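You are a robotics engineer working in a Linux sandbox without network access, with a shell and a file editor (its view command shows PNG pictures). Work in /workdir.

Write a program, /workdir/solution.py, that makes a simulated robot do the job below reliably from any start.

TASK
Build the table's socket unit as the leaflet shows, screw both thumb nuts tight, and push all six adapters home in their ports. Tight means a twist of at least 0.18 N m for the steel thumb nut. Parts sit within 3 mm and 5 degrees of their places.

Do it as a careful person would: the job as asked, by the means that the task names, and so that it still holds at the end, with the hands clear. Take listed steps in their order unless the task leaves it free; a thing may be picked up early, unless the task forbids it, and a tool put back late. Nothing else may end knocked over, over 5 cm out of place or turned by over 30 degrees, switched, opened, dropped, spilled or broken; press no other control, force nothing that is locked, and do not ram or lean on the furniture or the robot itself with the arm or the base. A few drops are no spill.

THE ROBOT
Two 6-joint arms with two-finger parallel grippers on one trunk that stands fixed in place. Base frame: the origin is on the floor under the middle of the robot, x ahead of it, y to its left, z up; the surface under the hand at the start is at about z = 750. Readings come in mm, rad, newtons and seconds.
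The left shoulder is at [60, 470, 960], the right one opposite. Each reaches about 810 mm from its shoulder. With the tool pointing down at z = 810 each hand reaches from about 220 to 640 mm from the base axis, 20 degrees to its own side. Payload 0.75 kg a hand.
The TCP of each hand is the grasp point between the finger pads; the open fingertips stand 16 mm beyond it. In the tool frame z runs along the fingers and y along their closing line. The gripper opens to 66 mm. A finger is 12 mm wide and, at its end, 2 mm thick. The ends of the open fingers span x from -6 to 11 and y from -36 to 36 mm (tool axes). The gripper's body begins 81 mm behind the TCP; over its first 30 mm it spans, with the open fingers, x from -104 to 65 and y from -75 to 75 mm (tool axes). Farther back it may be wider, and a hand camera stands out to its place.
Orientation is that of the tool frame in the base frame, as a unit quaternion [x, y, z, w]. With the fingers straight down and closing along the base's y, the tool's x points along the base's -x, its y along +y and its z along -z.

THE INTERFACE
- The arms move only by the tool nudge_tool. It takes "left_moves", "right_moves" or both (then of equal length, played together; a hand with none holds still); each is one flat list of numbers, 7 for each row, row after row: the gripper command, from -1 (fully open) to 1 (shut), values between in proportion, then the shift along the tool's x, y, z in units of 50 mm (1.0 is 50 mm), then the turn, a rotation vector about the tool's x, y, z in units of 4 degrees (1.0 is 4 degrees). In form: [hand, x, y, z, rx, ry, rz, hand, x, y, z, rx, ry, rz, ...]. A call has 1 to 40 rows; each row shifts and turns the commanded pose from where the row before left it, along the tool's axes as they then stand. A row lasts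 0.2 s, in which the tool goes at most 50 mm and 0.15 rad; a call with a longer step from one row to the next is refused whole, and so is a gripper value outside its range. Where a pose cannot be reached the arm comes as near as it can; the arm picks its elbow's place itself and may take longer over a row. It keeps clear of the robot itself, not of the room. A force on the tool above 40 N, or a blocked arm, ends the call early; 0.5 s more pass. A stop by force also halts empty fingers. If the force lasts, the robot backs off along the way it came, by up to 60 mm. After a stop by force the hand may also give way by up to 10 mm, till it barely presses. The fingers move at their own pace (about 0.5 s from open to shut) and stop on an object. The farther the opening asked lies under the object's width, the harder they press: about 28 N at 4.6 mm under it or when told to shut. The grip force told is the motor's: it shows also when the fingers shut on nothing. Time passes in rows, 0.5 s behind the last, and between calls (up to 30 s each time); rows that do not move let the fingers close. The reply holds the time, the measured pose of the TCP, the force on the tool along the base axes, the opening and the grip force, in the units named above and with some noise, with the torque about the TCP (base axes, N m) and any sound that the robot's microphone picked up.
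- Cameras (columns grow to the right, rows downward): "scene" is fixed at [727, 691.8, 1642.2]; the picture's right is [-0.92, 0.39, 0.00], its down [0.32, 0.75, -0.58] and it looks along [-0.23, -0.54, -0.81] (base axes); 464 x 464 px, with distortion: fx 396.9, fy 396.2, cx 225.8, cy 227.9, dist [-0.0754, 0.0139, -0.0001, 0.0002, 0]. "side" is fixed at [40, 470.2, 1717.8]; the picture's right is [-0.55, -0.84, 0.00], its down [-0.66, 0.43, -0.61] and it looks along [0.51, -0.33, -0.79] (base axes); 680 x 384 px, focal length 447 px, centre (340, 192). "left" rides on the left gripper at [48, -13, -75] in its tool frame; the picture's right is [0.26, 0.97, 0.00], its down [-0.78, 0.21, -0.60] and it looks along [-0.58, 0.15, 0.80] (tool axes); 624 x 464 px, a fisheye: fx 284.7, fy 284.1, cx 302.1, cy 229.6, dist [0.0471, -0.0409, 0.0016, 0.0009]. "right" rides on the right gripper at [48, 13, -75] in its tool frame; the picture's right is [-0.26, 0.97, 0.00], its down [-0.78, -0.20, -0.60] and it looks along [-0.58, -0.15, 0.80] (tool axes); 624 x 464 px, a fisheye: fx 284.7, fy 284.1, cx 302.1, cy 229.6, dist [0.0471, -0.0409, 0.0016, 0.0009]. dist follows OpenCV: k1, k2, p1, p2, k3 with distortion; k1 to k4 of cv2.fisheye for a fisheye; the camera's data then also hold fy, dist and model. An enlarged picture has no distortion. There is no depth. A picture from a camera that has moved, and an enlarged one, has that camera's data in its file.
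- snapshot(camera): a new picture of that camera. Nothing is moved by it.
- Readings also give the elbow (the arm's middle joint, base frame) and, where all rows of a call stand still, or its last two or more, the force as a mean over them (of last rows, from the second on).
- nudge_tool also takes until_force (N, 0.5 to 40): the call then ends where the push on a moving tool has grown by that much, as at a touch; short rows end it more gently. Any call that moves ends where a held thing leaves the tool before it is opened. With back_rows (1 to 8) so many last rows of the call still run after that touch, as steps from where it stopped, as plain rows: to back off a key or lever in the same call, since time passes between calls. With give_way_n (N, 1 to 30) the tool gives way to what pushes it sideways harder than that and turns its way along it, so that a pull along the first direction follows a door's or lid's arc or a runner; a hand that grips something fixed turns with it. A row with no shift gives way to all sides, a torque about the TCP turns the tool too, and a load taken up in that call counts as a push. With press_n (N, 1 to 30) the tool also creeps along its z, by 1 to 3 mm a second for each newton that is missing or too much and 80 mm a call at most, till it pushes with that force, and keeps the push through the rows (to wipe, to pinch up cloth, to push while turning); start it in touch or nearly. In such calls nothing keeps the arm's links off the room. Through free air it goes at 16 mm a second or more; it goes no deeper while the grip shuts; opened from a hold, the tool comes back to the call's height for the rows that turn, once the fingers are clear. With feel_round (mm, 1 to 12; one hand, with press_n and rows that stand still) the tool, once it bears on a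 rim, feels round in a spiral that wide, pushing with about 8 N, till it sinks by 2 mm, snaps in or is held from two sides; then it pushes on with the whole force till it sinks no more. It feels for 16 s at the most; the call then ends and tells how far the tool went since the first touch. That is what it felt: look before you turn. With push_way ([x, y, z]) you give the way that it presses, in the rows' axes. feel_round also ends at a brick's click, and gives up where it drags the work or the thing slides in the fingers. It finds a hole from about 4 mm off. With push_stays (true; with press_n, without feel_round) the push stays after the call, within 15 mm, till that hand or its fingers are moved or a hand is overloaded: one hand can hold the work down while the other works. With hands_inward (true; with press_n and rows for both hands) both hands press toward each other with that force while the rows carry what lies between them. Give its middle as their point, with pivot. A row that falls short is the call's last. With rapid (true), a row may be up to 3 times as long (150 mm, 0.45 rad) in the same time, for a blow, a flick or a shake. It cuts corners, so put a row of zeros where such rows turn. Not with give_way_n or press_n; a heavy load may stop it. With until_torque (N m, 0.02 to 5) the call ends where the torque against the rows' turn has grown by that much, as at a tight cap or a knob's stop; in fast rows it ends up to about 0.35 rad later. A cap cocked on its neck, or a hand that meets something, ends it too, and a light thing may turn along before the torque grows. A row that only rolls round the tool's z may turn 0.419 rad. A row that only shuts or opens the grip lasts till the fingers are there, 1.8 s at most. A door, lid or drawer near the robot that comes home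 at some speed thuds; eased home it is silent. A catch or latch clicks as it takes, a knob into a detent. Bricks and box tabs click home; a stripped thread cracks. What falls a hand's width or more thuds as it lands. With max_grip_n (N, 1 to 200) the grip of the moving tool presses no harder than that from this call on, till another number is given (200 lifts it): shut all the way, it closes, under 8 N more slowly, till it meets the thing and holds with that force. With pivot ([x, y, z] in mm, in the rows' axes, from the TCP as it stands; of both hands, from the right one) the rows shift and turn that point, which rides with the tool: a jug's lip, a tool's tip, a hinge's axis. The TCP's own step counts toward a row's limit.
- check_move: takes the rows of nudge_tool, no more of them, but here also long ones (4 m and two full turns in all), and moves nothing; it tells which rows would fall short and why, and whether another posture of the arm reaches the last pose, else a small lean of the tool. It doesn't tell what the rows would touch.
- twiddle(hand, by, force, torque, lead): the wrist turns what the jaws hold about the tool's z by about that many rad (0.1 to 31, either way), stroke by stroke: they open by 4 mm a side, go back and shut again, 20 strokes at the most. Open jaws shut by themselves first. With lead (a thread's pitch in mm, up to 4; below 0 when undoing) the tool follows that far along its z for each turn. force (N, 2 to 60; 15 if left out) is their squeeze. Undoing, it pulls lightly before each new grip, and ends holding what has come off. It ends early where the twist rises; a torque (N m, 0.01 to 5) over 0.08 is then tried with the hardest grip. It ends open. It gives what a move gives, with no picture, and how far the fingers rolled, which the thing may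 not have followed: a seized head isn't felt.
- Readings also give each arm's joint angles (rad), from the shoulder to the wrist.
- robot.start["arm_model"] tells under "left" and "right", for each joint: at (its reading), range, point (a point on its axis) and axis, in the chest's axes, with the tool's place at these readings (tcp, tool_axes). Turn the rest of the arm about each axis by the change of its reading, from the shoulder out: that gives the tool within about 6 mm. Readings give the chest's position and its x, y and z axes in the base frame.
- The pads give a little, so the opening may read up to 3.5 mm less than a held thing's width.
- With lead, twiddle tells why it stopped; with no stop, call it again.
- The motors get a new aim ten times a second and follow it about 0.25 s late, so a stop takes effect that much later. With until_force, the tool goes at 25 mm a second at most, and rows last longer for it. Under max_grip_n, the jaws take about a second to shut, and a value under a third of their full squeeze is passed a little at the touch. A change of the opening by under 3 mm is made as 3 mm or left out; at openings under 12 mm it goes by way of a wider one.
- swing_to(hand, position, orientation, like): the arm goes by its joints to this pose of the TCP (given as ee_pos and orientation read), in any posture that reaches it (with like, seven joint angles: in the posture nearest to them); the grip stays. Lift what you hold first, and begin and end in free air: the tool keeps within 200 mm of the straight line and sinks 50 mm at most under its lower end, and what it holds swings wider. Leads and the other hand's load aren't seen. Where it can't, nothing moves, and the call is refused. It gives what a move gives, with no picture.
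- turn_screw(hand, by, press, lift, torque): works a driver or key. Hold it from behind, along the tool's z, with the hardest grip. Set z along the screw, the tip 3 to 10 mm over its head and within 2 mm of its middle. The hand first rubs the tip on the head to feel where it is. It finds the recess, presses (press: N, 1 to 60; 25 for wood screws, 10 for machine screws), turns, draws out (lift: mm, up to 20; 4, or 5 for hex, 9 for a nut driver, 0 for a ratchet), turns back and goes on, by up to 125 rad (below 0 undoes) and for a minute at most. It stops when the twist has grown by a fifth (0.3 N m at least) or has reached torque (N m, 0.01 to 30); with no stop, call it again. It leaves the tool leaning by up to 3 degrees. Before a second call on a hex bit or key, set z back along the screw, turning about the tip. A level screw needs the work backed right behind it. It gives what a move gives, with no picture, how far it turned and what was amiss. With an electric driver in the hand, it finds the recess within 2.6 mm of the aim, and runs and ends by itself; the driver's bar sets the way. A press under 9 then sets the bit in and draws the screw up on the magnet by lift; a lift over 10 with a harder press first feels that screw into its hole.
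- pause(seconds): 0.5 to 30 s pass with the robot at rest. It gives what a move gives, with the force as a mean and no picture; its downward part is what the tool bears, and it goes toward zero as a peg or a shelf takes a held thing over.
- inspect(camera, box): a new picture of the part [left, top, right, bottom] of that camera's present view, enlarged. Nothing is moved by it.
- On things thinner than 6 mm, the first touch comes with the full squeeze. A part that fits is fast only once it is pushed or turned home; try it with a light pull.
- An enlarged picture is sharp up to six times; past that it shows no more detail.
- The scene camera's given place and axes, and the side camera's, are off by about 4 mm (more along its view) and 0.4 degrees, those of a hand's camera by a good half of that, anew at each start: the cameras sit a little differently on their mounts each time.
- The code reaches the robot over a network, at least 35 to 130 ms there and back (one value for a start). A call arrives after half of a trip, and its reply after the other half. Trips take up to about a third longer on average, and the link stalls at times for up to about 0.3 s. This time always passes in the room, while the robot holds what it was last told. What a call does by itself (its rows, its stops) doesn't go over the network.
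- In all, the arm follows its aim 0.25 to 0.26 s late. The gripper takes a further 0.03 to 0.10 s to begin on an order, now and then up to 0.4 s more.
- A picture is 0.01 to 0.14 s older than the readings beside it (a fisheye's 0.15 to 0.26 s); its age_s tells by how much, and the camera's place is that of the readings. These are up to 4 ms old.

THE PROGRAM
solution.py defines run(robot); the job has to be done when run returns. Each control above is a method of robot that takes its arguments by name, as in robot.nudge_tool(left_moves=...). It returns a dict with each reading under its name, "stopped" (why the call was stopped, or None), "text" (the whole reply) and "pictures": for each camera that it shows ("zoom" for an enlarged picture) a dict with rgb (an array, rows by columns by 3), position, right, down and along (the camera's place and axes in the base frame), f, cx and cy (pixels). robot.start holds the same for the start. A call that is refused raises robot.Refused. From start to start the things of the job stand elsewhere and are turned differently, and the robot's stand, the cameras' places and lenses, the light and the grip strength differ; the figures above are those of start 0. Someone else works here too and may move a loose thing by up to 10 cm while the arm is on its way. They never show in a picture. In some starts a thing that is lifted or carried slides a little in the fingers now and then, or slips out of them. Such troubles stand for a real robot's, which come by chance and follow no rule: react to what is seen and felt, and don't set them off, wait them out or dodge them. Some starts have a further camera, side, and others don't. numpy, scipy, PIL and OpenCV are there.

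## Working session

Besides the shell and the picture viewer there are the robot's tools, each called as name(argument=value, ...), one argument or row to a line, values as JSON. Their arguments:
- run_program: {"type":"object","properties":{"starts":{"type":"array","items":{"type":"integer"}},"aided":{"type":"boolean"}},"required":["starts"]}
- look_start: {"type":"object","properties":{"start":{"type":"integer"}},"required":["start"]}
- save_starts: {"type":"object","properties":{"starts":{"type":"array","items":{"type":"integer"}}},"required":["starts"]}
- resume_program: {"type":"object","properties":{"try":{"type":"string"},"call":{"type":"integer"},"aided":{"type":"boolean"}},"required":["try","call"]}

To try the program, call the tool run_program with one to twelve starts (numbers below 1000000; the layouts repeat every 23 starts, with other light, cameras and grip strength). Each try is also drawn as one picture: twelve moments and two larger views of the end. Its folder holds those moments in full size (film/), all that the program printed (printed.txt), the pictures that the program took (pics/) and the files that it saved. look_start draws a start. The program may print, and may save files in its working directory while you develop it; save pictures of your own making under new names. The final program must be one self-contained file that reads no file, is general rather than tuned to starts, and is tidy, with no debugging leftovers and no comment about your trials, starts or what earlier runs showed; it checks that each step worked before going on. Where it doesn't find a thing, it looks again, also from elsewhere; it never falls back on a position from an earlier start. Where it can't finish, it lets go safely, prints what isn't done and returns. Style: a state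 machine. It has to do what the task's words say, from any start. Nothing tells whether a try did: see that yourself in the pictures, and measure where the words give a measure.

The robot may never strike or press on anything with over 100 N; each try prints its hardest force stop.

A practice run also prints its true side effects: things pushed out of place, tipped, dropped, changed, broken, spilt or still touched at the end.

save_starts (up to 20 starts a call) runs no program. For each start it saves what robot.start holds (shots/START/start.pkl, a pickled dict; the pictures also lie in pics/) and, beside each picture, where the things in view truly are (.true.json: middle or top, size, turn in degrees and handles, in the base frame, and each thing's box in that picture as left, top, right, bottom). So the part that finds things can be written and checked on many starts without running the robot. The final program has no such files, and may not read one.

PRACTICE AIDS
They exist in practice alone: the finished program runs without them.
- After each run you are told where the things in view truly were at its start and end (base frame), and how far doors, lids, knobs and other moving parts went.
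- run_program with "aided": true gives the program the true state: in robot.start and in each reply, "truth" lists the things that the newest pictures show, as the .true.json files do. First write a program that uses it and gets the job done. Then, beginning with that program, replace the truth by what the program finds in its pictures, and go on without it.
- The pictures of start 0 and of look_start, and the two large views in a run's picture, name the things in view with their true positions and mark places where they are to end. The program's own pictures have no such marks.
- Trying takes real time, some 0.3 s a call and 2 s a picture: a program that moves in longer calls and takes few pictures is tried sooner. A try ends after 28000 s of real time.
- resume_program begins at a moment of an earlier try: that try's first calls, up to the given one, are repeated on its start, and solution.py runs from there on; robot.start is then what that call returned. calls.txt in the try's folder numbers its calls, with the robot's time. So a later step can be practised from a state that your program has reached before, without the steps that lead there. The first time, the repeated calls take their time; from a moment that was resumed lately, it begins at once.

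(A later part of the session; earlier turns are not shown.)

```bash
cd /workdir; cat src/40_arm.py src/50_room.py
```

```text
# ---------------------------------------------------------------- the arms

TABLE_Z = 750.0
UPPER_ARM, UPPER_BEND, FOREARM, HAND = np.hypot(60, 300), np.arctan2(60, 300), 300.0, 199.7
JOINT_LOW = np.array([-1.7, -1.2, 0.50, -2.2, 0.18, -2.9])
JOINT_HIGH = np.array([2.2, 1.205, 2.60, 2.2, 2.10, 2.9])
SAG = np.array([0, -41e-6, -25e-6, 0, 0, 0])
FRICTION = np.array([1.0, 12.0, 4.5, 2.5, 3.5, 4.5]) / 1000
STIFFNESS = np.array([80.0, 260.0, 260.0, 70.0, 100.0, 30.0]) * 1000
FULL_OPENING = 66.0


def hand_pointing(yaw, tilt=0.0):
    """The tool with its -x toward yaw, and its fingers tilted that way from straight down."""
    return turn(Z, yaw) @ turn(Y, -tilt) @ frame(np.diag([-1.0, 1.0, -1.0]))


class Arm:
    """One arm: its geometry, its readings, the errors learnt so far, and what it was last told."""

    def __init__(self, name, start):
        self.name = name
        self.side = 1 if name == "left" else -1
        self.shoulder = np.array([60.0, 470.0 * self.side, 960.0])
        self.signs = np.array([-self.side, 1, 1, -self.side, 1, -self.side])
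        self.offsets, self.mount_error = np.zeros(6), np.zeros(6)
        self.slack = np.array([-FRICTION, FRICTION])
        self.read(start)
        self.camera = Picture(start["pictures"][name])
        self.told_mount = inverse(self.told) @ self.camera.told_pose
        self.aim, self.aim_joints, self.ways = self.told, self.readings, np.ones(6, int)
        self.aim_known = False
        self.grip = -1.0
        self.load = self.grasp = self.load_in_view = None

    def read(self, reply):
        name = self.name
        self.told = frame(Rotation.from_quat(reply[name + "_orientation"]).as_matrix(), reply[name + "_ee_pos"])
        coarse = np.delete(np.array(reply[name + "_joint angles"], float), 2)
        self.readings = coarse + np.clip(np.nan_to_num(self.joints_for(self.told) - coarse), -0.001, 0.001)
        self.opening, self.squeeze = reply[name + "_width"], reply[name + "_grasp_force"]
        self.force = np.array(reply.get(name + "_mean force", reply[name + "_wrist_force"]))
        self.torque = np.array(reply[name + "_wrist_torque"])

    def chain(self, joints):
        """The tool's pose, a point on each joint's axis, and the axes."""
        angles = joints * self.signs
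        waist = rot(Z * angles[0])
        upper = waist @ rot(Y * angles[1])
        fore = upper @ rot(Y * angles[2])
        rolled = fore @ rot(Z * angles[3])
        hand = rolled @ rot(Y * angles[4])
        elbow = self.shoulder + upper @ (60, 0, 300)
        wrist = elbow + FOREARM * fore[:, 2]
        tool = frame(hand @ rot(Z * angles[5]), wrist + HAND * hand[:, 2])
        axes = np.array([Z, waist[:, 1], waist[:, 1], fore[:, 2], rolled[:, 1], hand[:, 2]]) * self.signs[:, None]
        return tool, np.array([self.shoulder, self.shoulder, elbow, wrist, wrist, wrist]), axes

    def pose_at(self, joints):
        return self.chain(joints)[0]

    def twists(self, joints):
        """How the hand moves with each joint, as columns in the room's axes."""
        _, points, axes = self.chain(joints)
        return np.r_[axes.T, np.cross(points, axes).T]

    def joints_for(self, poses):
        """The joint angles for one tool pose or a stack of them; not a number out of reach."""
        wrist = poses[..., :3, 3] - HAND * poses[..., :3, 2] - self.shoulder
        waist, out = np.arctan2(wrist[..., 1], wrist[..., 0]), np.hypot(wrist[..., 0], wrist[..., 1])
        cosine = ((wrist ** 2).sum(-1) - UPPER_ARM ** 2 - FOREARM ** 2) / (2 * UPPER_ARM * FOREARM)
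        bend = np.arccos(np.where(np.abs(cosine) <= 1, cosine, np.nan))
        upper = np.arctan2(out, wrist[..., 2]) - np.arctan2(FOREARM * np.sin(bend), UPPER_ARM + FOREARM * cosine)
        c, s, cw, sw = np.cos(upper + bend), np.sin(upper + bend), np.cos(waist), np.sin(waist)
        fore = np.array([[c * cw, c * sw, -s], [-sw, cw, 0 * s], [s * cw, s * sw, c]])
        m = np.einsum("ij...,...jk->ik...", fore, poses[..., :3, :3])
        angles = [waist, upper - UPPER_BEND, bend + UPPER_BEND, np.arctan2(m[1, 2], m[0, 2]),
                  np.arccos(np.clip(m[2, 2], -1, 1)), np.arctan2(m[2, 1], -m[2, 0])]
        return np.stack(angles, -1) * self.signs

    def room_left(self, poses):
        """How far, in radians, the joints stay inside their working ranges; below 0 out of them."""
        readings = self.joints_for(poses) - self.offsets
        return np.nan_to_num(np.minimum(readings - JOINT_LOW, JOINT_HIGH - readings), nan=-1.0).min(-1)

    def correction(self, readings):
        """Takes poses as the robot tells them to where they truly are."""
        return self.pose_at(readings + self.offsets) @ inverse(self.pose_at(readings))

    @property
    def joints(self):
        return self.readings + self.offsets

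    @property
    def tool(self):
        return self.correction(self.readings) @ self.told

    @property
    def mount(self):
        return self.told_mount @ small_move(self.mount_error)

    def sag(self, joints):
        tool, points, axes = self.chain(joints)
        return SAG * (np.cross(apply(tool, (0, 0, -100)) - points, -Z) * axes).sum(1)

    def lead(self, joints, ways):
        """How far the motors' aim has to lie from the angles at which the joints are to come to rest."""
        return self.sag(joints) + self.slack[ways, np.arange(6)] - self.offsets

    def bend(self, joints, force, point):
        """How much farther the aim has to lie for the hand to push with a force at a point of the room."""
        return self.twists(joints).T @ np.r_[np.cross(point, force), force] / STIFFNESS

    def learn_slack(self, which):
        miss = np.clip(self.aim_joints - self.joints - self.lead(self.joints, self.ways), -0.02, 0.02) * which
        self.slack += 0.25 * miss
        self.slack[self.ways, np.arange(6)] += 0.3 * miss

        """Sets the opening for the rows to come; an opening of 0 grips."""
        self.grip = float(np.clip(1 - 2 * opening / FULL_OPENING, -1, 1))


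class Calibration:
    """Learns the joints' offsets, the cameras' seats and the housing's place from sightings of the housing."""

    ARM_DOUBT = np.r_[rad([1.2, 1.2, 1.2, 2.5, 2.5, 2.5]), rad([0.3] * 3), 1.5, 1.5, 3.0]
    HOUSING_DOUBT = np.r_[rad([0.02, 0.02, 6.0]), 40.0, 40.0, 0.2]
    UNEXPLAINED = 0.12, 0.4

    def __init__(self, arms):
        self.arms = arms
        self.covariance = np.diag(np.r_[self.ARM_DOUBT, self.ARM_DOUBT, self.HOUSING_DOUBT] ** 2)
        self.count = 0
        self.restart(None)

    def restart(self, housing, degrees=0.0, mm=0.0):
        """Goes on from what has been learnt so far, with a housing that may have slid about this pose."""
        self.housing = self.first_housing = housing
        self.covariance[24:, 24:] += np.diag([0, 0, rad(degrees), mm, mm, 0]) ** 2
        self.weights = np.linalg.inv(self.covariance)
        self.first_errors = self._errors()
        self.sightings = []

    def _errors(self):
        return np.concatenate([np.r_[arm.offsets, arm.mount_error] for arm in self.arms])

    def _camera(self, arm, readings, told_camera):
        """A hand camera's pose, and how it depends on the unknowns."""
        pose = arm.correction(readings) @ told_camera @ small_move(arm.mount_error)
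        slope = np.zeros((6, 30))
        first = 12 * self.arms.index(arm)
        slope[:, first:first + 12] = np.c_[arm.twists(readings + arm.offsets), adjoint(pose)]
        return pose, slope

    def _against_housing(self, slope):
        return slope - np.c_[np.zeros((6, 24)), adjoint(self.housing)]

    def place(self, picture):
        """Sets where a hand camera's picture was taken from, and how sure that is."""
        picture.pose, slope = self._camera(picture.arm, picture.readings, picture.told_pose)
        rest = spread(picture.pose, *self.UNEXPLAINED)
        picture.doubt = slope @ self.covariance @ slope.T + rest
        if self.housing is not None:
            slope = self._against_housing(slope)
            picture.housing_doubt = slope @ self.covariance @ slope.T + rest

    def gain(self, arm, joints):
        """How much a sighting from these joint angles would tell."""
        readings = joints - arm.offsets
        camera, slope = self._camera(arm, readings, arm.pose_at(readings) @ arm.told_mount)
        slope, noise = self._against_housing(slope), spread(camera, *self.UNEXPLAINED)
        return np.linalg.slogdet(np.eye(6) + slope @ self.covariance @ slope.T @ np.linalg.inv(noise))[1] / 2

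    def add(self, picture, fit):
        outward = adjoint(picture.pose)
        information = outward.T @ fit.evidence @ outward + 1e-6 * np.eye(6)
        noise = np.linalg.inv(information) + spread(np.eye(4), *self.UNEXPLAINED)
        self.sightings.append((picture.arm, picture.readings, picture.told_pose,
                               inverse(picture.pose) @ fit.pose, np.linalg.inv(noise)))
        self.count += 1
        for _ in range(3):
            self._improve()
        self.place(picture)

    def _improve(self):
        state = np.r_[self._errors() - self.first_errors, twist_of(inverse(self.first_housing) @ self.housing)]
        normal, pull = self.weights.copy(), -self.weights @ state
        for index, (arm, readings, told_camera, seen, information) in enumerate(self.sightings):
            camera, slope = self._camera(arm, readings, told_camera)
            slope = adjoint(inverse(camera)) @ self._against_housing(slope)
            miss = twist_of(inverse(camera) @ self.housing @ inverse(seen))
            newest = index == len(self.sightings) - 1
            trust = 1.0 if newest and self.count < 9 else 1 / (1 + miss @ information @ miss / 40)
            normal += trust * slope.T @ information @ slope
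            pull += trust * slope.T @ information @ miss
        self.covariance = np.linalg.inv(normal)
        step = self.covariance @ pull
        for arm, part in zip(self.arms, (step[:12], step[12:24])):
            arm.offsets, arm.mount_error = arm.offsets + part[:6], arm.mount_error + part[6:]
        self.housing = self.housing @ small_move(step[24:])


class Blocked(Exception):
    """A move was stopped or couldn't be made."""


def eased(count):
    """Parts of a way, one for each row, that begin and end gently."""
    speeds = np.minimum(np.minimum(np.arange(1, count + 1), np.arange(count, 0, -1)) / 2.5, 1.0)
    return np.cumsum(speeds) / speeds.sum()


def row_count(mm, radians, speed, spin):
    need = max(mm / speed, radians / spin)
    return int(np.ceil(need + 1.7)) if need > 1.2 else 1 + int(need > 0.4) + int(need > 0.8)


class Rig:
    """Moves the arms and takes the pictures. Poses are true ones, as far as the calibration knows."""

    def __init__(self, robot):
        self.robot = robot
        self.reply = robot.start
        self.sounds = []
        self.left, self.right = self.arms = [Arm(name, robot.start) for name in ("left", "right")]
        self.calibration = Calibration(self.arms)

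    def call(self, control, **arguments):
        try:
            self.reply = getattr(self.robot, control)(**arguments)
        except self.robot.Refused as refusal:
            raise Blocked(f"{control} was refused: {refusal}") from refusal
        for arm in self.arms:
            if arm.name + "_ee_pos" in self.reply:
                arm.read(self.reply)
            if arm.name + " hand out of reach" in self.reply["text"]:
                arm.aim_known = False
        if self.reply.get("heard"):
            self.sounds.append(str(self.reply["heard"]))
        return self.reply

    def picture(self, arm, points=None, widest=200):
        """A picture from a hand's camera; if points are given, enlarged round them."""
        if points is None:
            data = self.call("snapshot", camera=arm.name)["pictures"][arm.name]
        else:
            pixels = arm.camera.project(apply(inverse(arm.tool @ arm.mount), points))
            low, high = pixels.min(0), pixels.max(0)
            half = np.clip((high - low).max() / 2 + 14, 54, widest)
            middle = np.clip((low + high) / 2, half, arm.camera.size - half)
            box = [int(v) for v in (*middle - half, *middle + half)]
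            data = self.call("inspect", camera=arm.name, box=box)["pictures"]["zoom"]
        picture = Picture(data)
        picture.arm, picture.readings = arm, arm.readings
        picture.blockers = [planes_in(inverse(arm.mount), planes) for planes in finger_solids(arm.opening)]
        self.calibration.place(picture)
        return picture

    def sync(self, arm, joints=None):
        """Gives the arm an absolute aim, so that rows start from a known one. Without joints it rests where it is."""
        joints = arm.joints if joints is None else joints
        aim_joints = joints - arm.offsets + arm.sag(joints) + arm.slack.mean(0)
        aim = arm.pose_at(aim_joints)
        self.call("swing_to", hand=arm.name, position=aim[:3, 3].tolist(),
                  orientation=Rotation.from_matrix(aim[:3, :3]).as_quat().tolist(),
                  like=np.insert(aim_joints, 2, 0).tolist())
        arm.aim, arm.aim_joints, arm.aim_known = aim, aim_joints, not self.reply["stopped"]

    @staticmethod
    def rows_through(arm, aims):
        """Rows that lead the arm's aim through these joint angles."""
        rows = []
        for joints in aims:
            pose = arm.pose_at(joints)
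            step = inverse(arm.aim) @ pose
            count = int(max(norm(step[:3, 3]) / 49, norm(rotvec(step)) / 0.147)) + 1
            for k in range(count):
                part = inverse(between(np.eye(4), step, k / count)) @ between(np.eye(4), step, (k + 1) / count)
                rows.append([arm.grip, *part[:3, 3] / 50, *rotvec(part) / rad(4)])
            arm.aim, arm.aim_joints = pose, joints
        return rows

    def play(self, arm, rows, rest=0, **options):
        """Plays rows, then some that stand still. Returns why they were stopped, if they were."""
        rows = rows + [[arm.grip] + [0.0] * 6] * rest
        for first in range(0, len(rows), 40):
            moves = {arm.name + "_moves": np.ravel(rows[first:first + 40]).tolist()}
            if self.call("nudge_tool", **moves, **options)["stopped"]:
                arm.aim_known = False
                break
        return self.reply["stopped"]

    def follow(self, arm, path, rest=0, free=True, push=0.0, **options):
        """Takes the arm along a path of joint angles, with a lead against weight and friction.

        free tells that it is to end in touch with nothing; push is a downward force to keep up."""
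        if not arm.aim_known:
            self.sync(arm)
        aims, first = [], arm.joints
        last = first
        for joints in path:
            turned = np.abs(joints - last) > 0.0015
            arm.ways = np.where(turned, joints > last, arm.ways).astype(int)
            last = np.where(turned, joints, last)
            aims.append(joints + arm.lead(joints, arm.ways) + arm.bend(joints, -push * Z, arm.pose_at(joints)[:3, 3]))
        stopped = self.play(arm, self.rows_through(arm, aims), rest, **options)
        if stopped and free:
            raise Blocked(stopped)
        if free and arm.aim_known:
            arm.learn_slack(np.abs(path[-1] - first) > 0.003)
        return stopped

    @staticmethod
    def line(arm, start, goal, speed=30.0, spin=0.1):
        """The joint angles along a straight way of the tool."""
        step = inverse(start) @ goal
        parts = eased(row_count(norm(step[:3, 3]), norm(rotvec(step)), speed, spin))
        path = arm.joints_for(np.array([between(start, goal, part) for part in parts]))
        if np.isnan(path).any() or np.abs(np.diff(np.r_[[arm.joints_for(start)], path], axis=0)).max() > 1.0:
            raise Blocked("a straight way is out of reach")
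        return list(path)

    @staticmethod
    def sweep(arm, start, goal):
        """The joint angles along an even turn of all joints."""
        poses = [arm.pose_at(start + (goal - start) * part) for part in np.linspace(0, 1, 7)]
        steps = [inverse(a) @ b for a, b in zip(poses, poses[1:])]
        mm, radians = max(norm(step[:3, 3]) for step in steps), max(norm(rotvec(step)) for step in steps)
        return [start + (goal - start) * part for part in eased(row_count(6 * mm, 6 * radians, 46, 0.138))]

    def glide(self, arm, goal, speed=30.0, rest=0, free=True):
        return self.follow(arm, self.line(arm, arm.tool, goal, speed), rest, free)

    def press(self, arm, goal, newtons, point, count=4):
        """Aims so that the tool, once it is in the goal, pushes straight down through a point of the room."""
        if not arm.aim_known:
            self.sync(arm)
        joints, lower = arm.joints_for(np.array([goal, moved(goal, -Z)]))
        if np.isnan(joints + lower).any():
            raise Blocked("a push is out of reach")
        arm.ways = np.where(np.abs(lower - joints) > 2e-4, lower > joints, arm.ways).astype(int)
        aim = joints + arm.lead(joints, arm.ways) + arm.bend(joints, -newtons * Z, point)
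        aims = [arm.aim_joints + (aim - arm.aim_joints) * (k + 1) / count for k in range(count)]
        return self.play(arm, self.rows_through(arm, aims), 2)

    def feel(self, arm, newtons, radius):
        """Lowers the tool till it bears, and feels round for a way in."""
        self.play(arm, [], 2, press_n=newtons, feel_round=radius, push_way=(-arm.told[2, :3]).tolist())
        arm.aim_known = False

    def set_opening(self, arm, opening):
        arm.set_grip(opening)
        self.play(arm, [], 1)
# ---------------------------------------------------------------- keeping clear of things

def grid(low, high, step):
    axes = [np.linspace(a, b, int(np.ceil(abs(b - a) / step)) + 1) for a, b in zip(low, high)]
    return np.array(list(itertools.product(*axes)))


def balls_filling(low, high, radius):
    """Rows (x, y, z, radius) of balls that line a box from inside."""
    low, high = np.add(low, 0.8 * radius), np.subtract(high, 0.8 * radius)
    points = grid(low, np.maximum(low, high), 1.3 * radius)
    points = points[(np.isclose(points, low) | np.isclose(points, np.maximum(low, high))).any(1)]
    return np.c_[points, np.full(len(points), radius)]


def finger_balls():
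    """One finger, its y counted outward from half the opening."""
    levels = [16, -39, -50, -60, -81]
    outline = np.array([(-5.5, 6.5, 0, 2.5), (-20, 19, 3, 20), (-24, 28, 5.5, 23), (-25, 29, 6, 23), (-19, 19, 7, 23)])
    balls = []
    for z in (15, 12, 9, 6, 2, -2, -7, -12, -18, -25, -33, -42, -52, -63, -74):
        x0, x1, y0, y1 = (np.interp(-z, -np.array(levels), column) for column in outline.T)
        radius = (y1 - y0) / 2
        for x in np.linspace(x0 + radius, x1 - radius, int(np.ceil((x1 - x0) / max(1.5 * radius, 3.5)))):
            balls.append((x, (y0 + y1) / 2, z, radius))
    return np.array(balls)


FINGER_BALLS = finger_balls()
BODY_BALLS = np.concatenate([
    balls_filling((-28, -75, -105), (28, 75, -81), 10), balls_filling((43, -26, -98), (66, 26, -69), 8),
    balls_filling((-116, -32, -138), (-62, 32, -83), 12), balls_filling((-70, -30, -150), (50, 30, -95), 20),
    balls_filling((-45, -50, -235), (45, 50, -105), 28)])


def hand_balls(opening):
    finger = FINGER_BALLS + (0, opening / 2, 0, 0)
    return np.concatenate([finger, finger * (1, -1, 1, 1), BODY_BALLS])


def box_balls(pose, low, high, radius=3.0):
    balls = balls_filling(low, high, min(radius, 0.5 * np.subtract(high, low).min()))
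    return np.c_[apply(pose, balls[:, :3]), balls[:, 3]]


class Obstacles:
    """Boxes, each given as (pose, low corner, high corner), and the table top."""

    def __init__(self, boxes, table=True):
        self.table = table
        self.halves = [np.subtract(high, low) / 2 for _, low, high in boxes]
        self.inward = [inverse(pose @ shift(*np.add(low, high) / 2)) for pose, low, high in boxes]

    def gaps(self, poses, balls, enough=30.0):
        """For each pose, the least gap between the balls that ride with it and any obstacle, up to enough."""
        poses = np.reshape(poses, (-1, 4, 4))
        points = balls[:, :3] @ poses[:, :3, :3].transpose(0, 2, 1) + poses[:, None, :3, 3]
        radii = np.broadcast_to(balls[:, 3], points.shape[:2])
        lowest = points[..., 2] - radii
        gaps = np.minimum(lowest.min(1) - TABLE_Z, enough) if self.table else np.full(len(poses), enough)
        owner = np.broadcast_to(np.arange(len(poses))[:, None], radii.shape).ravel()
        points, radii, lowest = points.reshape(-1, 3), radii.ravel(), lowest.ravel()
        for inward, half in zip(self.inward, self.halves):
            top = inverse(inward)[2, 3] + np.abs(inward[:3, 2]) @ half
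            near = np.nonzero(lowest < top + enough)[0]
            beyond = np.abs(apply(inward, points[near])) - half
            close = beyond.max(1) < enough + radii[near]
            beyond, near = beyond[close], near[close]
            distance = np.linalg.norm(np.maximum(beyond, 0), axis=1) + np.minimum(beyond.max(1), 0)
            np.minimum.at(gaps, owner[near], distance - radii[near])
        return gaps


def route(arm, start, goal, obstacles, balls, margin=14.0):
    """Joint angles to pass through from start to goal, keeping the balls clear of the obstacles."""
    end_gaps = obstacles.gaps([arm.pose_at(start), arm.pose_at(goal)], balls)

    def clear(a, b):
        count = int(np.abs(b - a) @ (30, 30, 25, 10, 12, 8)) + 3
        poses = np.array([arm.pose_at(a + (b - a) * part) for part in np.linspace(0, 1, count)])
        need = np.full(count, margin)
        for end, gap in zip((start, goal), end_gaps):
            away = np.linalg.norm(poses[:, :3, 3] - arm.pose_at(end)[:3, 3], axis=1)
            need = np.minimum(need, gap - 1 + 0.1 * away)
        return (obstacles.gaps(poses, balls) >= need).all()

    def raised(joints, amount):
        return np.maximum(joints - amount * np.array([0, 1.0, -0.35, 0, -0.5, 0]), JOINT_LOW)

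    def drawn_in(joints):
        return np.r_[joints[0], 0.0, 1.55, 0.0, 1.45, joints[5]]

    ways = [[]]
    for amount in (0.1, 0.2, 0.35):
        ways += [[raised((start + goal) / 2, amount)], [raised(start, amount), raised(goal, amount)]]
    for amount in (0.1, 0.25):
        ways.append([raised(start, amount), drawn_in(start), drawn_in(goal), raised(goal, amount)])
    for way in ways:
        stops = [start, *way, goal]
        if all(clear(a, b) for a, b in zip(stops, stops[1:])):
            return stops
    raise Blocked("no clear way was found")


VIEW_TURNS = np.array([hand_pointing(rad(yaw), rad(tilt)) @ turn(X, rad(lean))
                       for yaw in range(0, 360, 15) for tilt in range(-55, 46, 10) for lean in (-20, 0, 20)])


def viewpoints(arm, target, distance, upward=0.15):
    """Tool poses within reach from which the camera has the target a little above its middle."""
    cameras = VIEW_TURNS @ arm.mount
    ways = unit(cameras[:, :3, 2] - upward * cameras[:, :3, 1])
    cameras[:, :3, 3] = target - distance * ways
    poses = cameras @ inverse(arm.mount)
    keep = arm.room_left(poses) > 0.05
    return poses[keep], ways[keep]


def effort(start, joints):
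    """About how many seconds it takes to go from the joint angles start to others."""
    return np.linalg.norm((joints - start) * (2.6, 2.4, 1.9, 1.4, 1.4, 1.4), axis=-1)


def first_clear(poses, costs, obstacles, balls, margin):
    """The number of the cheapest pose that keeps the margin, or None."""
    order = np.argsort(costs)
    order = order[np.isfinite(costs[order])]
    for first in range(0, len(order), 12):
        batch = order[first:first + 12]
        good = batch[obstacles.gaps(poses[batch], balls, margin + 1) >= margin]
        if len(good):
            return good[0]
    return None
```

```bash
cd /workdir; cat src/55_things.py src/60_plan.py
```

```text
# ---------------------------------------------------------------- the parts, and ways to hold them

PAD = 10.0
HALF_TURN = turn(Z, np.pi)
UPRIGHT, ON_FRONT, ON_BACK = np.eye(4), turn(X, np.pi / 2), turn(X, -np.pi / 2)
ON_LEFT, ON_RIGHT, UPSIDE_DOWN = turn(Y, np.pi / 2), turn(Y, -np.pi / 2), turn(X, np.pi)
Grasp = namedtuple("Grasp", "pose width cost")
Grasp.__doc__ = "The tool's pose in a part's axes, the width between the fingers, and how poor a hold it is."


def pinch(point, yaw, tilt):
    """The tool with its pads on a point of a part."""
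    return shift(*point) @ hand_pointing(rad(yaw), rad(tilt)) @ shift(z=-PAD)


def module_grasps(colour):
    return [Grasp(pinch((0, 0, 25.5), yaw, tilt), MODULE_DEPTH if yaw % 180 == 0 else MODULE_WIDTH[colour],
                  (min(abs(tilt), 65) / 45) ** 2)
            for yaw, tilt in itertools.product((0, 90, 180, 270), range(-180, 180, 5))]


def plug_grasps(colour):
    width, depth, height, _ = PLUGS[colour]
    grasps = []
    for yaw, tilt, part in itertools.product((0, 90, 180, 270), range(-130, 131, 5), (0.5, 0.72)):
        thin, pose = yaw % 180 == 0, pinch((0, 0, part * height), yaw, tilt)
        cost = (min(abs(tilt), 65) / 55) ** 2 + 0.3 * (part > 0.6) + 0.2 * (not thin)
        if abs(tilt) <= 65 or not thin:
            grasps.append(Grasp(pose, depth if thin else width, cost))
        if not thin and part == 0.5 and abs(tilt) >= 30 and depth < 20:
            grasps.append(Grasp(shift(y=(depth / 2 - 10) * np.sign(pose[1, 2])) @ pose, width, cost + 1))
    if colour in CHARGERS:
        for face, yaw, tilt in itertools.product((ON_FRONT, ON_BACK), (0, 180), range(-50, 51, 5)):
            pose = shift(z=height / 2) @ inverse(face) @ pinch((0, 0, 7.5), yaw, tilt)
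            grasps.append(Grasp(pose, height, 3 + (tilt / 45) ** 2))
    return grasps


def nut_grasps():
    return [Grasp(pinch((0, 0, 11), yaw, tilt), 2 * NUT_RADIUS, (min(abs(tilt), 60) / 40) ** 2)
            for yaw, tilt in itertools.product(range(0, 360, 15), (0, *range(-50, 51, 20), -130, -90, 90, 130))]


def hood_grasps():
    """Across both sides, or by one rim with a finger in a window."""
    rim, grasps = HOOD_Y - HOOD_RIM / 2, []
    for yaw, tilt in itertools.product((0, 180), range(-55, 56, 5)):
        grasps.append(Grasp(pinch((0, 0, 12), yaw, tilt), 2 * HOOD_Y, (tilt / 45) ** 2))
        for x, y in itertools.product((-22, -16, 16), (-rim, rim)):
            grasps.append(Grasp(pinch((x, y, 15), yaw, tilt), HOOD_RIM, 2 + (tilt / 45) ** 2 + (x / 20) ** 2))
    return grasps


def hood_pieces():
    """The hood's sides, rims and ribs, as boxes."""
    roof, inner = HOOD_TOP - HOOD_ROOF, HOOD_Y - HOOD_RIM
    edges = [-HOOD_X, *(x + side * (MODULE_WIDTH[colour] / 2 - 1) for colour, x in BAYS.items() for side in (-1, 1)), HOOD_X]
    pieces = [((left, -inner, roof), (right, inner, HOOD_TOP)) for left, right in zip(edges[::2], edges[1::2])]
    for near, far in ((-HOOD_Y, -inner), (inner, HOOD_Y)):
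        pieces.append(((-HOOD_X, near, 0), (HOOD_X, far, HOOD_TOP)))
    return pieces


class Thing:
    """Something on the table, made of boxes. Its pose is None till it is found."""

    def __init__(self, shape, more_boxes=()):
        self.shape = shape
        self.boxes = shape.boxes + [np.array(box, float) for box in more_boxes]
        self.corners = np.concatenate([box_corners(low, high) for low, high in self.boxes])
        self.middle = (shape.boxes[0][0] + shape.boxes[-1][1]) / 2
        self.radius = np.linalg.norm(self.corners - self.middle, axis=1).max()
        self.pose = None

    @property
    def centre(self):
        return apply(self.pose, self.middle)

    def placed_boxes(self):
        return [(self.pose, low, high) for low, high in self.boxes]

    def solids(self):
        return [planes_in(self.pose, planes) for planes in self.shape.solids]


class Tray(Thing):
    """A tray with slots, given by the colours of the parts that belong in them."""

    def __init__(self, kind, blocks, pins, slots):
        shape = Shape(4.0)
        for low, high in blocks:
            shape.block(low, high, foot=False)
        super().__init__(shape.done(), [((x - 2.5, y - 2.5, 0), (x + 2.5, y + 2.5, 20)) for x, y in pins])
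        self.kind, self.slots = kind, slots

    def place_under(self, parts):
        """Takes the pose that puts most of the parts in their slots, if two or more are."""
        parts = [part for part in parts if part.kind == self.kind and part.colour in self.slots and part.pose[2, 2] > 0.9]
        slots = np.array([(*self.slots[part.colour], 0) for part in parts], float)
        places = np.array([(*part.pose[:2, 3], TABLE_Z) for part in parts])
        best = 1.0
        for i, j in itertools.combinations(range(len(parts)), 2):
            yaw = heading(places[j] - places[i]) - heading(slots[j] - slots[i])
            pose = shift(*(places[i] + places[j]) / 2) @ turn(Z, yaw) @ shift(*-(slots[i] + slots[j]) / 2)
            lined_up = np.array([abs(part.pose[:3, 0] @ pose[:3, 0]) > np.cos(rad(7)) for part in parts])
            score = (lined_up * np.maximum(0, 1 - (np.linalg.norm(apply(pose, slots) - places, axis=1) / 8) ** 2)).sum()
            if score > best:
                best, self.pose = score, pose


PLUG_TRAY_TOP = 24.5


def all_trays():
    return [Tray("module", [((-45, -37, 0), (135, 213, 10))], [],
                 {"white": (0, 0), "green": (95, 0), "yellow": (-5, 90), "red": (90, 90), "blue": (-15, 180),
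                  "orange": (40, 180), "black": (95, 180)}),
            Tray("plug", [((-45, -112, 0), (135, -35, 8)), ((-45, -35, 0), (135, 135, PLUG_TRAY_TOP))], [(0, -80), (85, -80)],
                 {"blue": (0, 0), "orange": (0, 55), "green": (90, 55), "yellow": (90, 105)})]


class Part(Thing):
    """A thing to be built in. Its seats are given in the housing's axes; so is its pose once it sits in one."""

    def __init__(self, kind, colour, shape, grasps, seats):
        tips = []
        if kind == "plug":
            width, depth, _, tip = PLUGS[colour]
            tips = [((-0.35 * width, -0.2 * depth, -tip), (0.35 * width, 0.2 * depth, 0))]
        super().__init__(shape, tips)
        self.kind, self.colour, self.grasps, self.seats = kind, colour, grasps, seats
        self.name = f"{colour} {kind}"
        self.tone = "steel" if kind == "nut" else colour
        self.pieces = hood_pieces() if kind == "hood" else [] if kind == "nut" else shape.boxes
        self.balls = np.concatenate([box_balls(np.eye(4), low, high, 7.0 if kind == "hood" else 4.0)
                                     for low, high in self.boxes])
        self.in_housing = None
        self.done = False

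    def resting(self, face, x, y, yaw, level=TABLE_Z):
        """The part's pose as it lies on one of its faces with its middle over a point."""
        pose = turn(Z, yaw) @ face @ shift(*-self.middle)
        return moved(pose, (x, y, level - apply(pose, self.corners)[:, 2].min()))

    def ways_of_lying(self):
        """Poses over the room's origin: the usual ones, those that lean on something, and those after a fall."""
        def turns(faces, span, level=TABLE_Z):
            return [self.resting(face, 0, 0, rad(yaw), level) for face in faces
                    for yaw in np.arange(0, span, min(12, 550 / self.radius))]

        if self.kind == "hood":
            return turns([UPRIGHT], 360), [], []
        if self.kind == "nut":
            return turns([UPRIGHT], 1) + turns([ON_FRONT], 360), [], turns([UPSIDE_DOWN], 1)
        if self.kind == "module":
            return turns([UPRIGHT], 180), [], turns([ON_FRONT, ON_LEFT], 360) + turns([UPSIDE_DOWN], 180)
        flat, fallen = turns([ON_FRONT], 360), turns([ON_LEFT], 360) + turns([UPSIDE_DOWN], 180)
        standing = turns([UPRIGHT], 180, TABLE_Z + PLUG_TRAY_TOP - PLUGS[self.colour].tip)
        leaning = turns([turn(axis, rad(angle)) @ ON_FRONT for axis in (X, Y) for angle in (-28, -12, 12, 28)], 360)
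        return (flat + standing, leaning, fallen) if self.colour in CHARGERS else (standing, [], flat + fallen)

    def turned(self, pose, axis, angle):
        """The pose turned about the part's middle, round an axis of the room."""
        middle = apply(pose, self.middle)
        return shift(*middle) @ turn(axis, angle) @ shift(*-middle) @ pose


def all_parts():
    """The parts in the leaflet's order."""
    def either_way(x, z):
        return [shift(x, 0, z), shift(x, 0, z) @ HALF_TURN]

    def any_way(x, z):
        return [shift(x, 0, z) @ turn(Z, rad(yaw)) for yaw in range(0, 360, 30)]

    return ([Part("module", colour, module_shape(colour), module_grasps(colour), either_way(x, BAY_FLOOR))
             for colour, x in BAYS.items()]
            + [Part("hood", "grey", hood_shape(), hood_grasps(), [shift(z=ROOF_TOP - HOOD_TOP)])]
            + [Part("nut", place, nut_shape(), nut_grasps(), any_way(x, ROOF_TOP))
               for place, x in (("right", STUD_X), ("left", -STUD_X))]
            + [Part("plug", colour, plug_shape(colour), plug_grasps(colour), either_way(BAYS[colour], BAY_FLOOR + MODULE_TOP))
               for colour in PLUGS])
# ---------------------------------------------------------------- planning how a part gets to its place

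HOVER, LIFT = 50.0, 45.0
Step = namedtuple("Step", "arm grasp source goal last")
Step.__doc__ = """One carry: the arm and its grasp, the part's pose once the fingers have shut on it,
its pose afterwards, and whether that is its final place."""


def ways_in_and_out(tools):
    """For each tool pose: itself, backed off along the fingers, and lifted."""
    backed = [tools @ shift(z=-distance) for distance in (0, 12, 28, HOVER)]
    lifted = [shift(z=height) @ tools for height in (15, LIFT)]
    return np.stack(backed + lifted, 1)


def finger_room(obstacles, own, tool, width, leaving=False):
    """The best play for each finger beside a part, and the gap that the hand then has on its way.

    A hand that is only leaving the part needs less play."""
    bonus = 3.0 * leaving
    poses = ways_in_and_out(tool[None])[0]
    lifted = obstacles.gaps(poses[4:], hand_balls(width), 12).min()
    best = (-np.inf, 0.0)
    for play in (11.0, 7.0, 4.0, 1.5):
        if min(play + bonus, lifted) > best[0]:
            balls = hand_balls(min(width + 2 * play, FULL_OPENING))
            near = min(play, own.gaps(poses[:3], balls, 12).min()) + bonus
            best = max(best, (min(obstacles.gaps(poses[:4], balls, 12).min(), near, lifted), play))
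    return best[1], best[0]


def own_obstacle(part, pose):
    return Obstacles([(pose, low, high) for low, high in part.pieces], table=False)


class Stance:
    """What each grasp costs an arm on a part in one pose. Gaps are worked out when they are asked for."""

    def __init__(self, arm, grasps, pose, obstacles, own, seated=False, extra=0.0):
        self.arm, self.grasps, self.pose, self.obstacles, self.own, self.seated = arm, grasps, pose, obstacles, own, seated
        self.tools = pose @ np.array([grasp.pose for grasp in grasps])
        slope = np.degrees(np.arccos(np.clip(-self.tools[:, 2, 2], -1, 1)))
        room = np.full(len(grasps), -1.0)
        room[slope < 66] = arm.room_left(ways_in_and_out(self.tools[slope < 66])).min(1)
        self.costs = np.where(room > 0, extra + 1.5 * np.exp(-np.abs(room) / 0.1) + (slope / 60) ** 4, np.inf)
        self.checked = ~np.isfinite(self.costs)

    def check(self, index):
        """Adds the cost of a tight gap; tells whether that had been done before."""
        if self.checked[index]:
            return True
        _, gap = finger_room(self.obstacles, self.own, self.tools[index], self.grasps[index].width, self.seated)
        gap += 1.5 * self.seated
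        self.costs[index] += 6 * np.exp(-gap / 1.5) if gap > 0.6 else np.inf
        self.checked[index] = True
        return False


def twisted_poses(part):
    """Poses into which shutting fingers can turn a part, each with its cost."""
    if part.kind == "nut":
        return [(part.pose, 0.0)]
    if part.kind == "hood":
        rims = [shift(0, side * (HOOD_Y - HOOD_RIM / 2), HOOD_TOP - 3) for side in (-1, 1)]
        return [(part.pose, 0.0)] + [
            (part.pose @ rim @ turn(X, -np.sign(rim[1, 3]) * rad(angle)) @ inverse(rim), (angle / 20) ** 2)
            for rim in rims for angle in (10, 18, 25, 32)]
    return [(part.turned(part.pose, Z, rad(angle)), (angle / 11) ** 2) for angle in (0, -7, 7, -14, 14, -21, 21)]


def plan_carries(part, arms, goals, spots, obstacles, held=None, most=3):
    """The cheapest chain of carries from where the part lies to one of the goals, by way of the spots.

    If the part is in a hand already, held is that arm with its grasp."""
    grasps = part.grasps + ([held[1]] if held else [])
    own = np.array([grasp.cost for grasp in grasps])

    def place(pose, true_pose, **options):
        return [Stance(arm, grasps, pose, obstacles, own_obstacle(part, true_pose), **options) for arm in arms]

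    def table(places):
        return np.array([[stance.costs for stance in stances] for stances in places], np.float32).reshape(len(places), -1)

    if held:
        starts = [place(np.eye(4), np.eye(4))]
        for stance in starts[0]:
            stance.costs[:], stance.checked[:] = np.inf, True
        starts[0][arms.index(held[0])].costs[-1] = 0
    else:
        starts = [place(pose, part.pose, extra=cost) for pose, cost in twisted_poses(part)]
    ends = [place(goal, goal, seated=True) for goal in goals]
    stops, best = [], (np.inf, None)
    for count in range(1, most + 1):
        if best[0] < 4.0 * count + 2.0 or (count > 1 and not spots):
            break
        if count == 2:
            stops = [place(spot, spot) for spot in spots]
        layers = [starts] + [stops] * (count - 1) + [ends]
        while True:
            total, trail = np.zeros(len(starts)), []
            for k in range(count):
                picked = total[:, None] + table(layers[k])
                weights = np.tile(own, len(arms)) * (1.0 if k == count - 1 else 0.3) + 4.0
                sums = picked.min(0) + weights + table(layers[k + 1])
                total = sums.min(1)
                trail.append((sums.argmin(1), picked.argmin(0)))
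            if not total.min() < best[0]:
                break
            index, steps, sure = int(total.argmin()), [], True
            for k in reversed(range(count)):
                choice = trail[k][0][index]
                side, number = divmod(int(choice), len(grasps))
                target = layers[k + 1][index][side]
                index = trail[k][1][choice]
                source = layers[k][index][side]
                sure &= source.check(number) & target.check(number)
                steps.insert(0, Step(arms[side], grasps[number], source.pose, target.pose, k == count - 1))
            if sure:
                best = (total.min(), steps)
                break
    return best[1]
```

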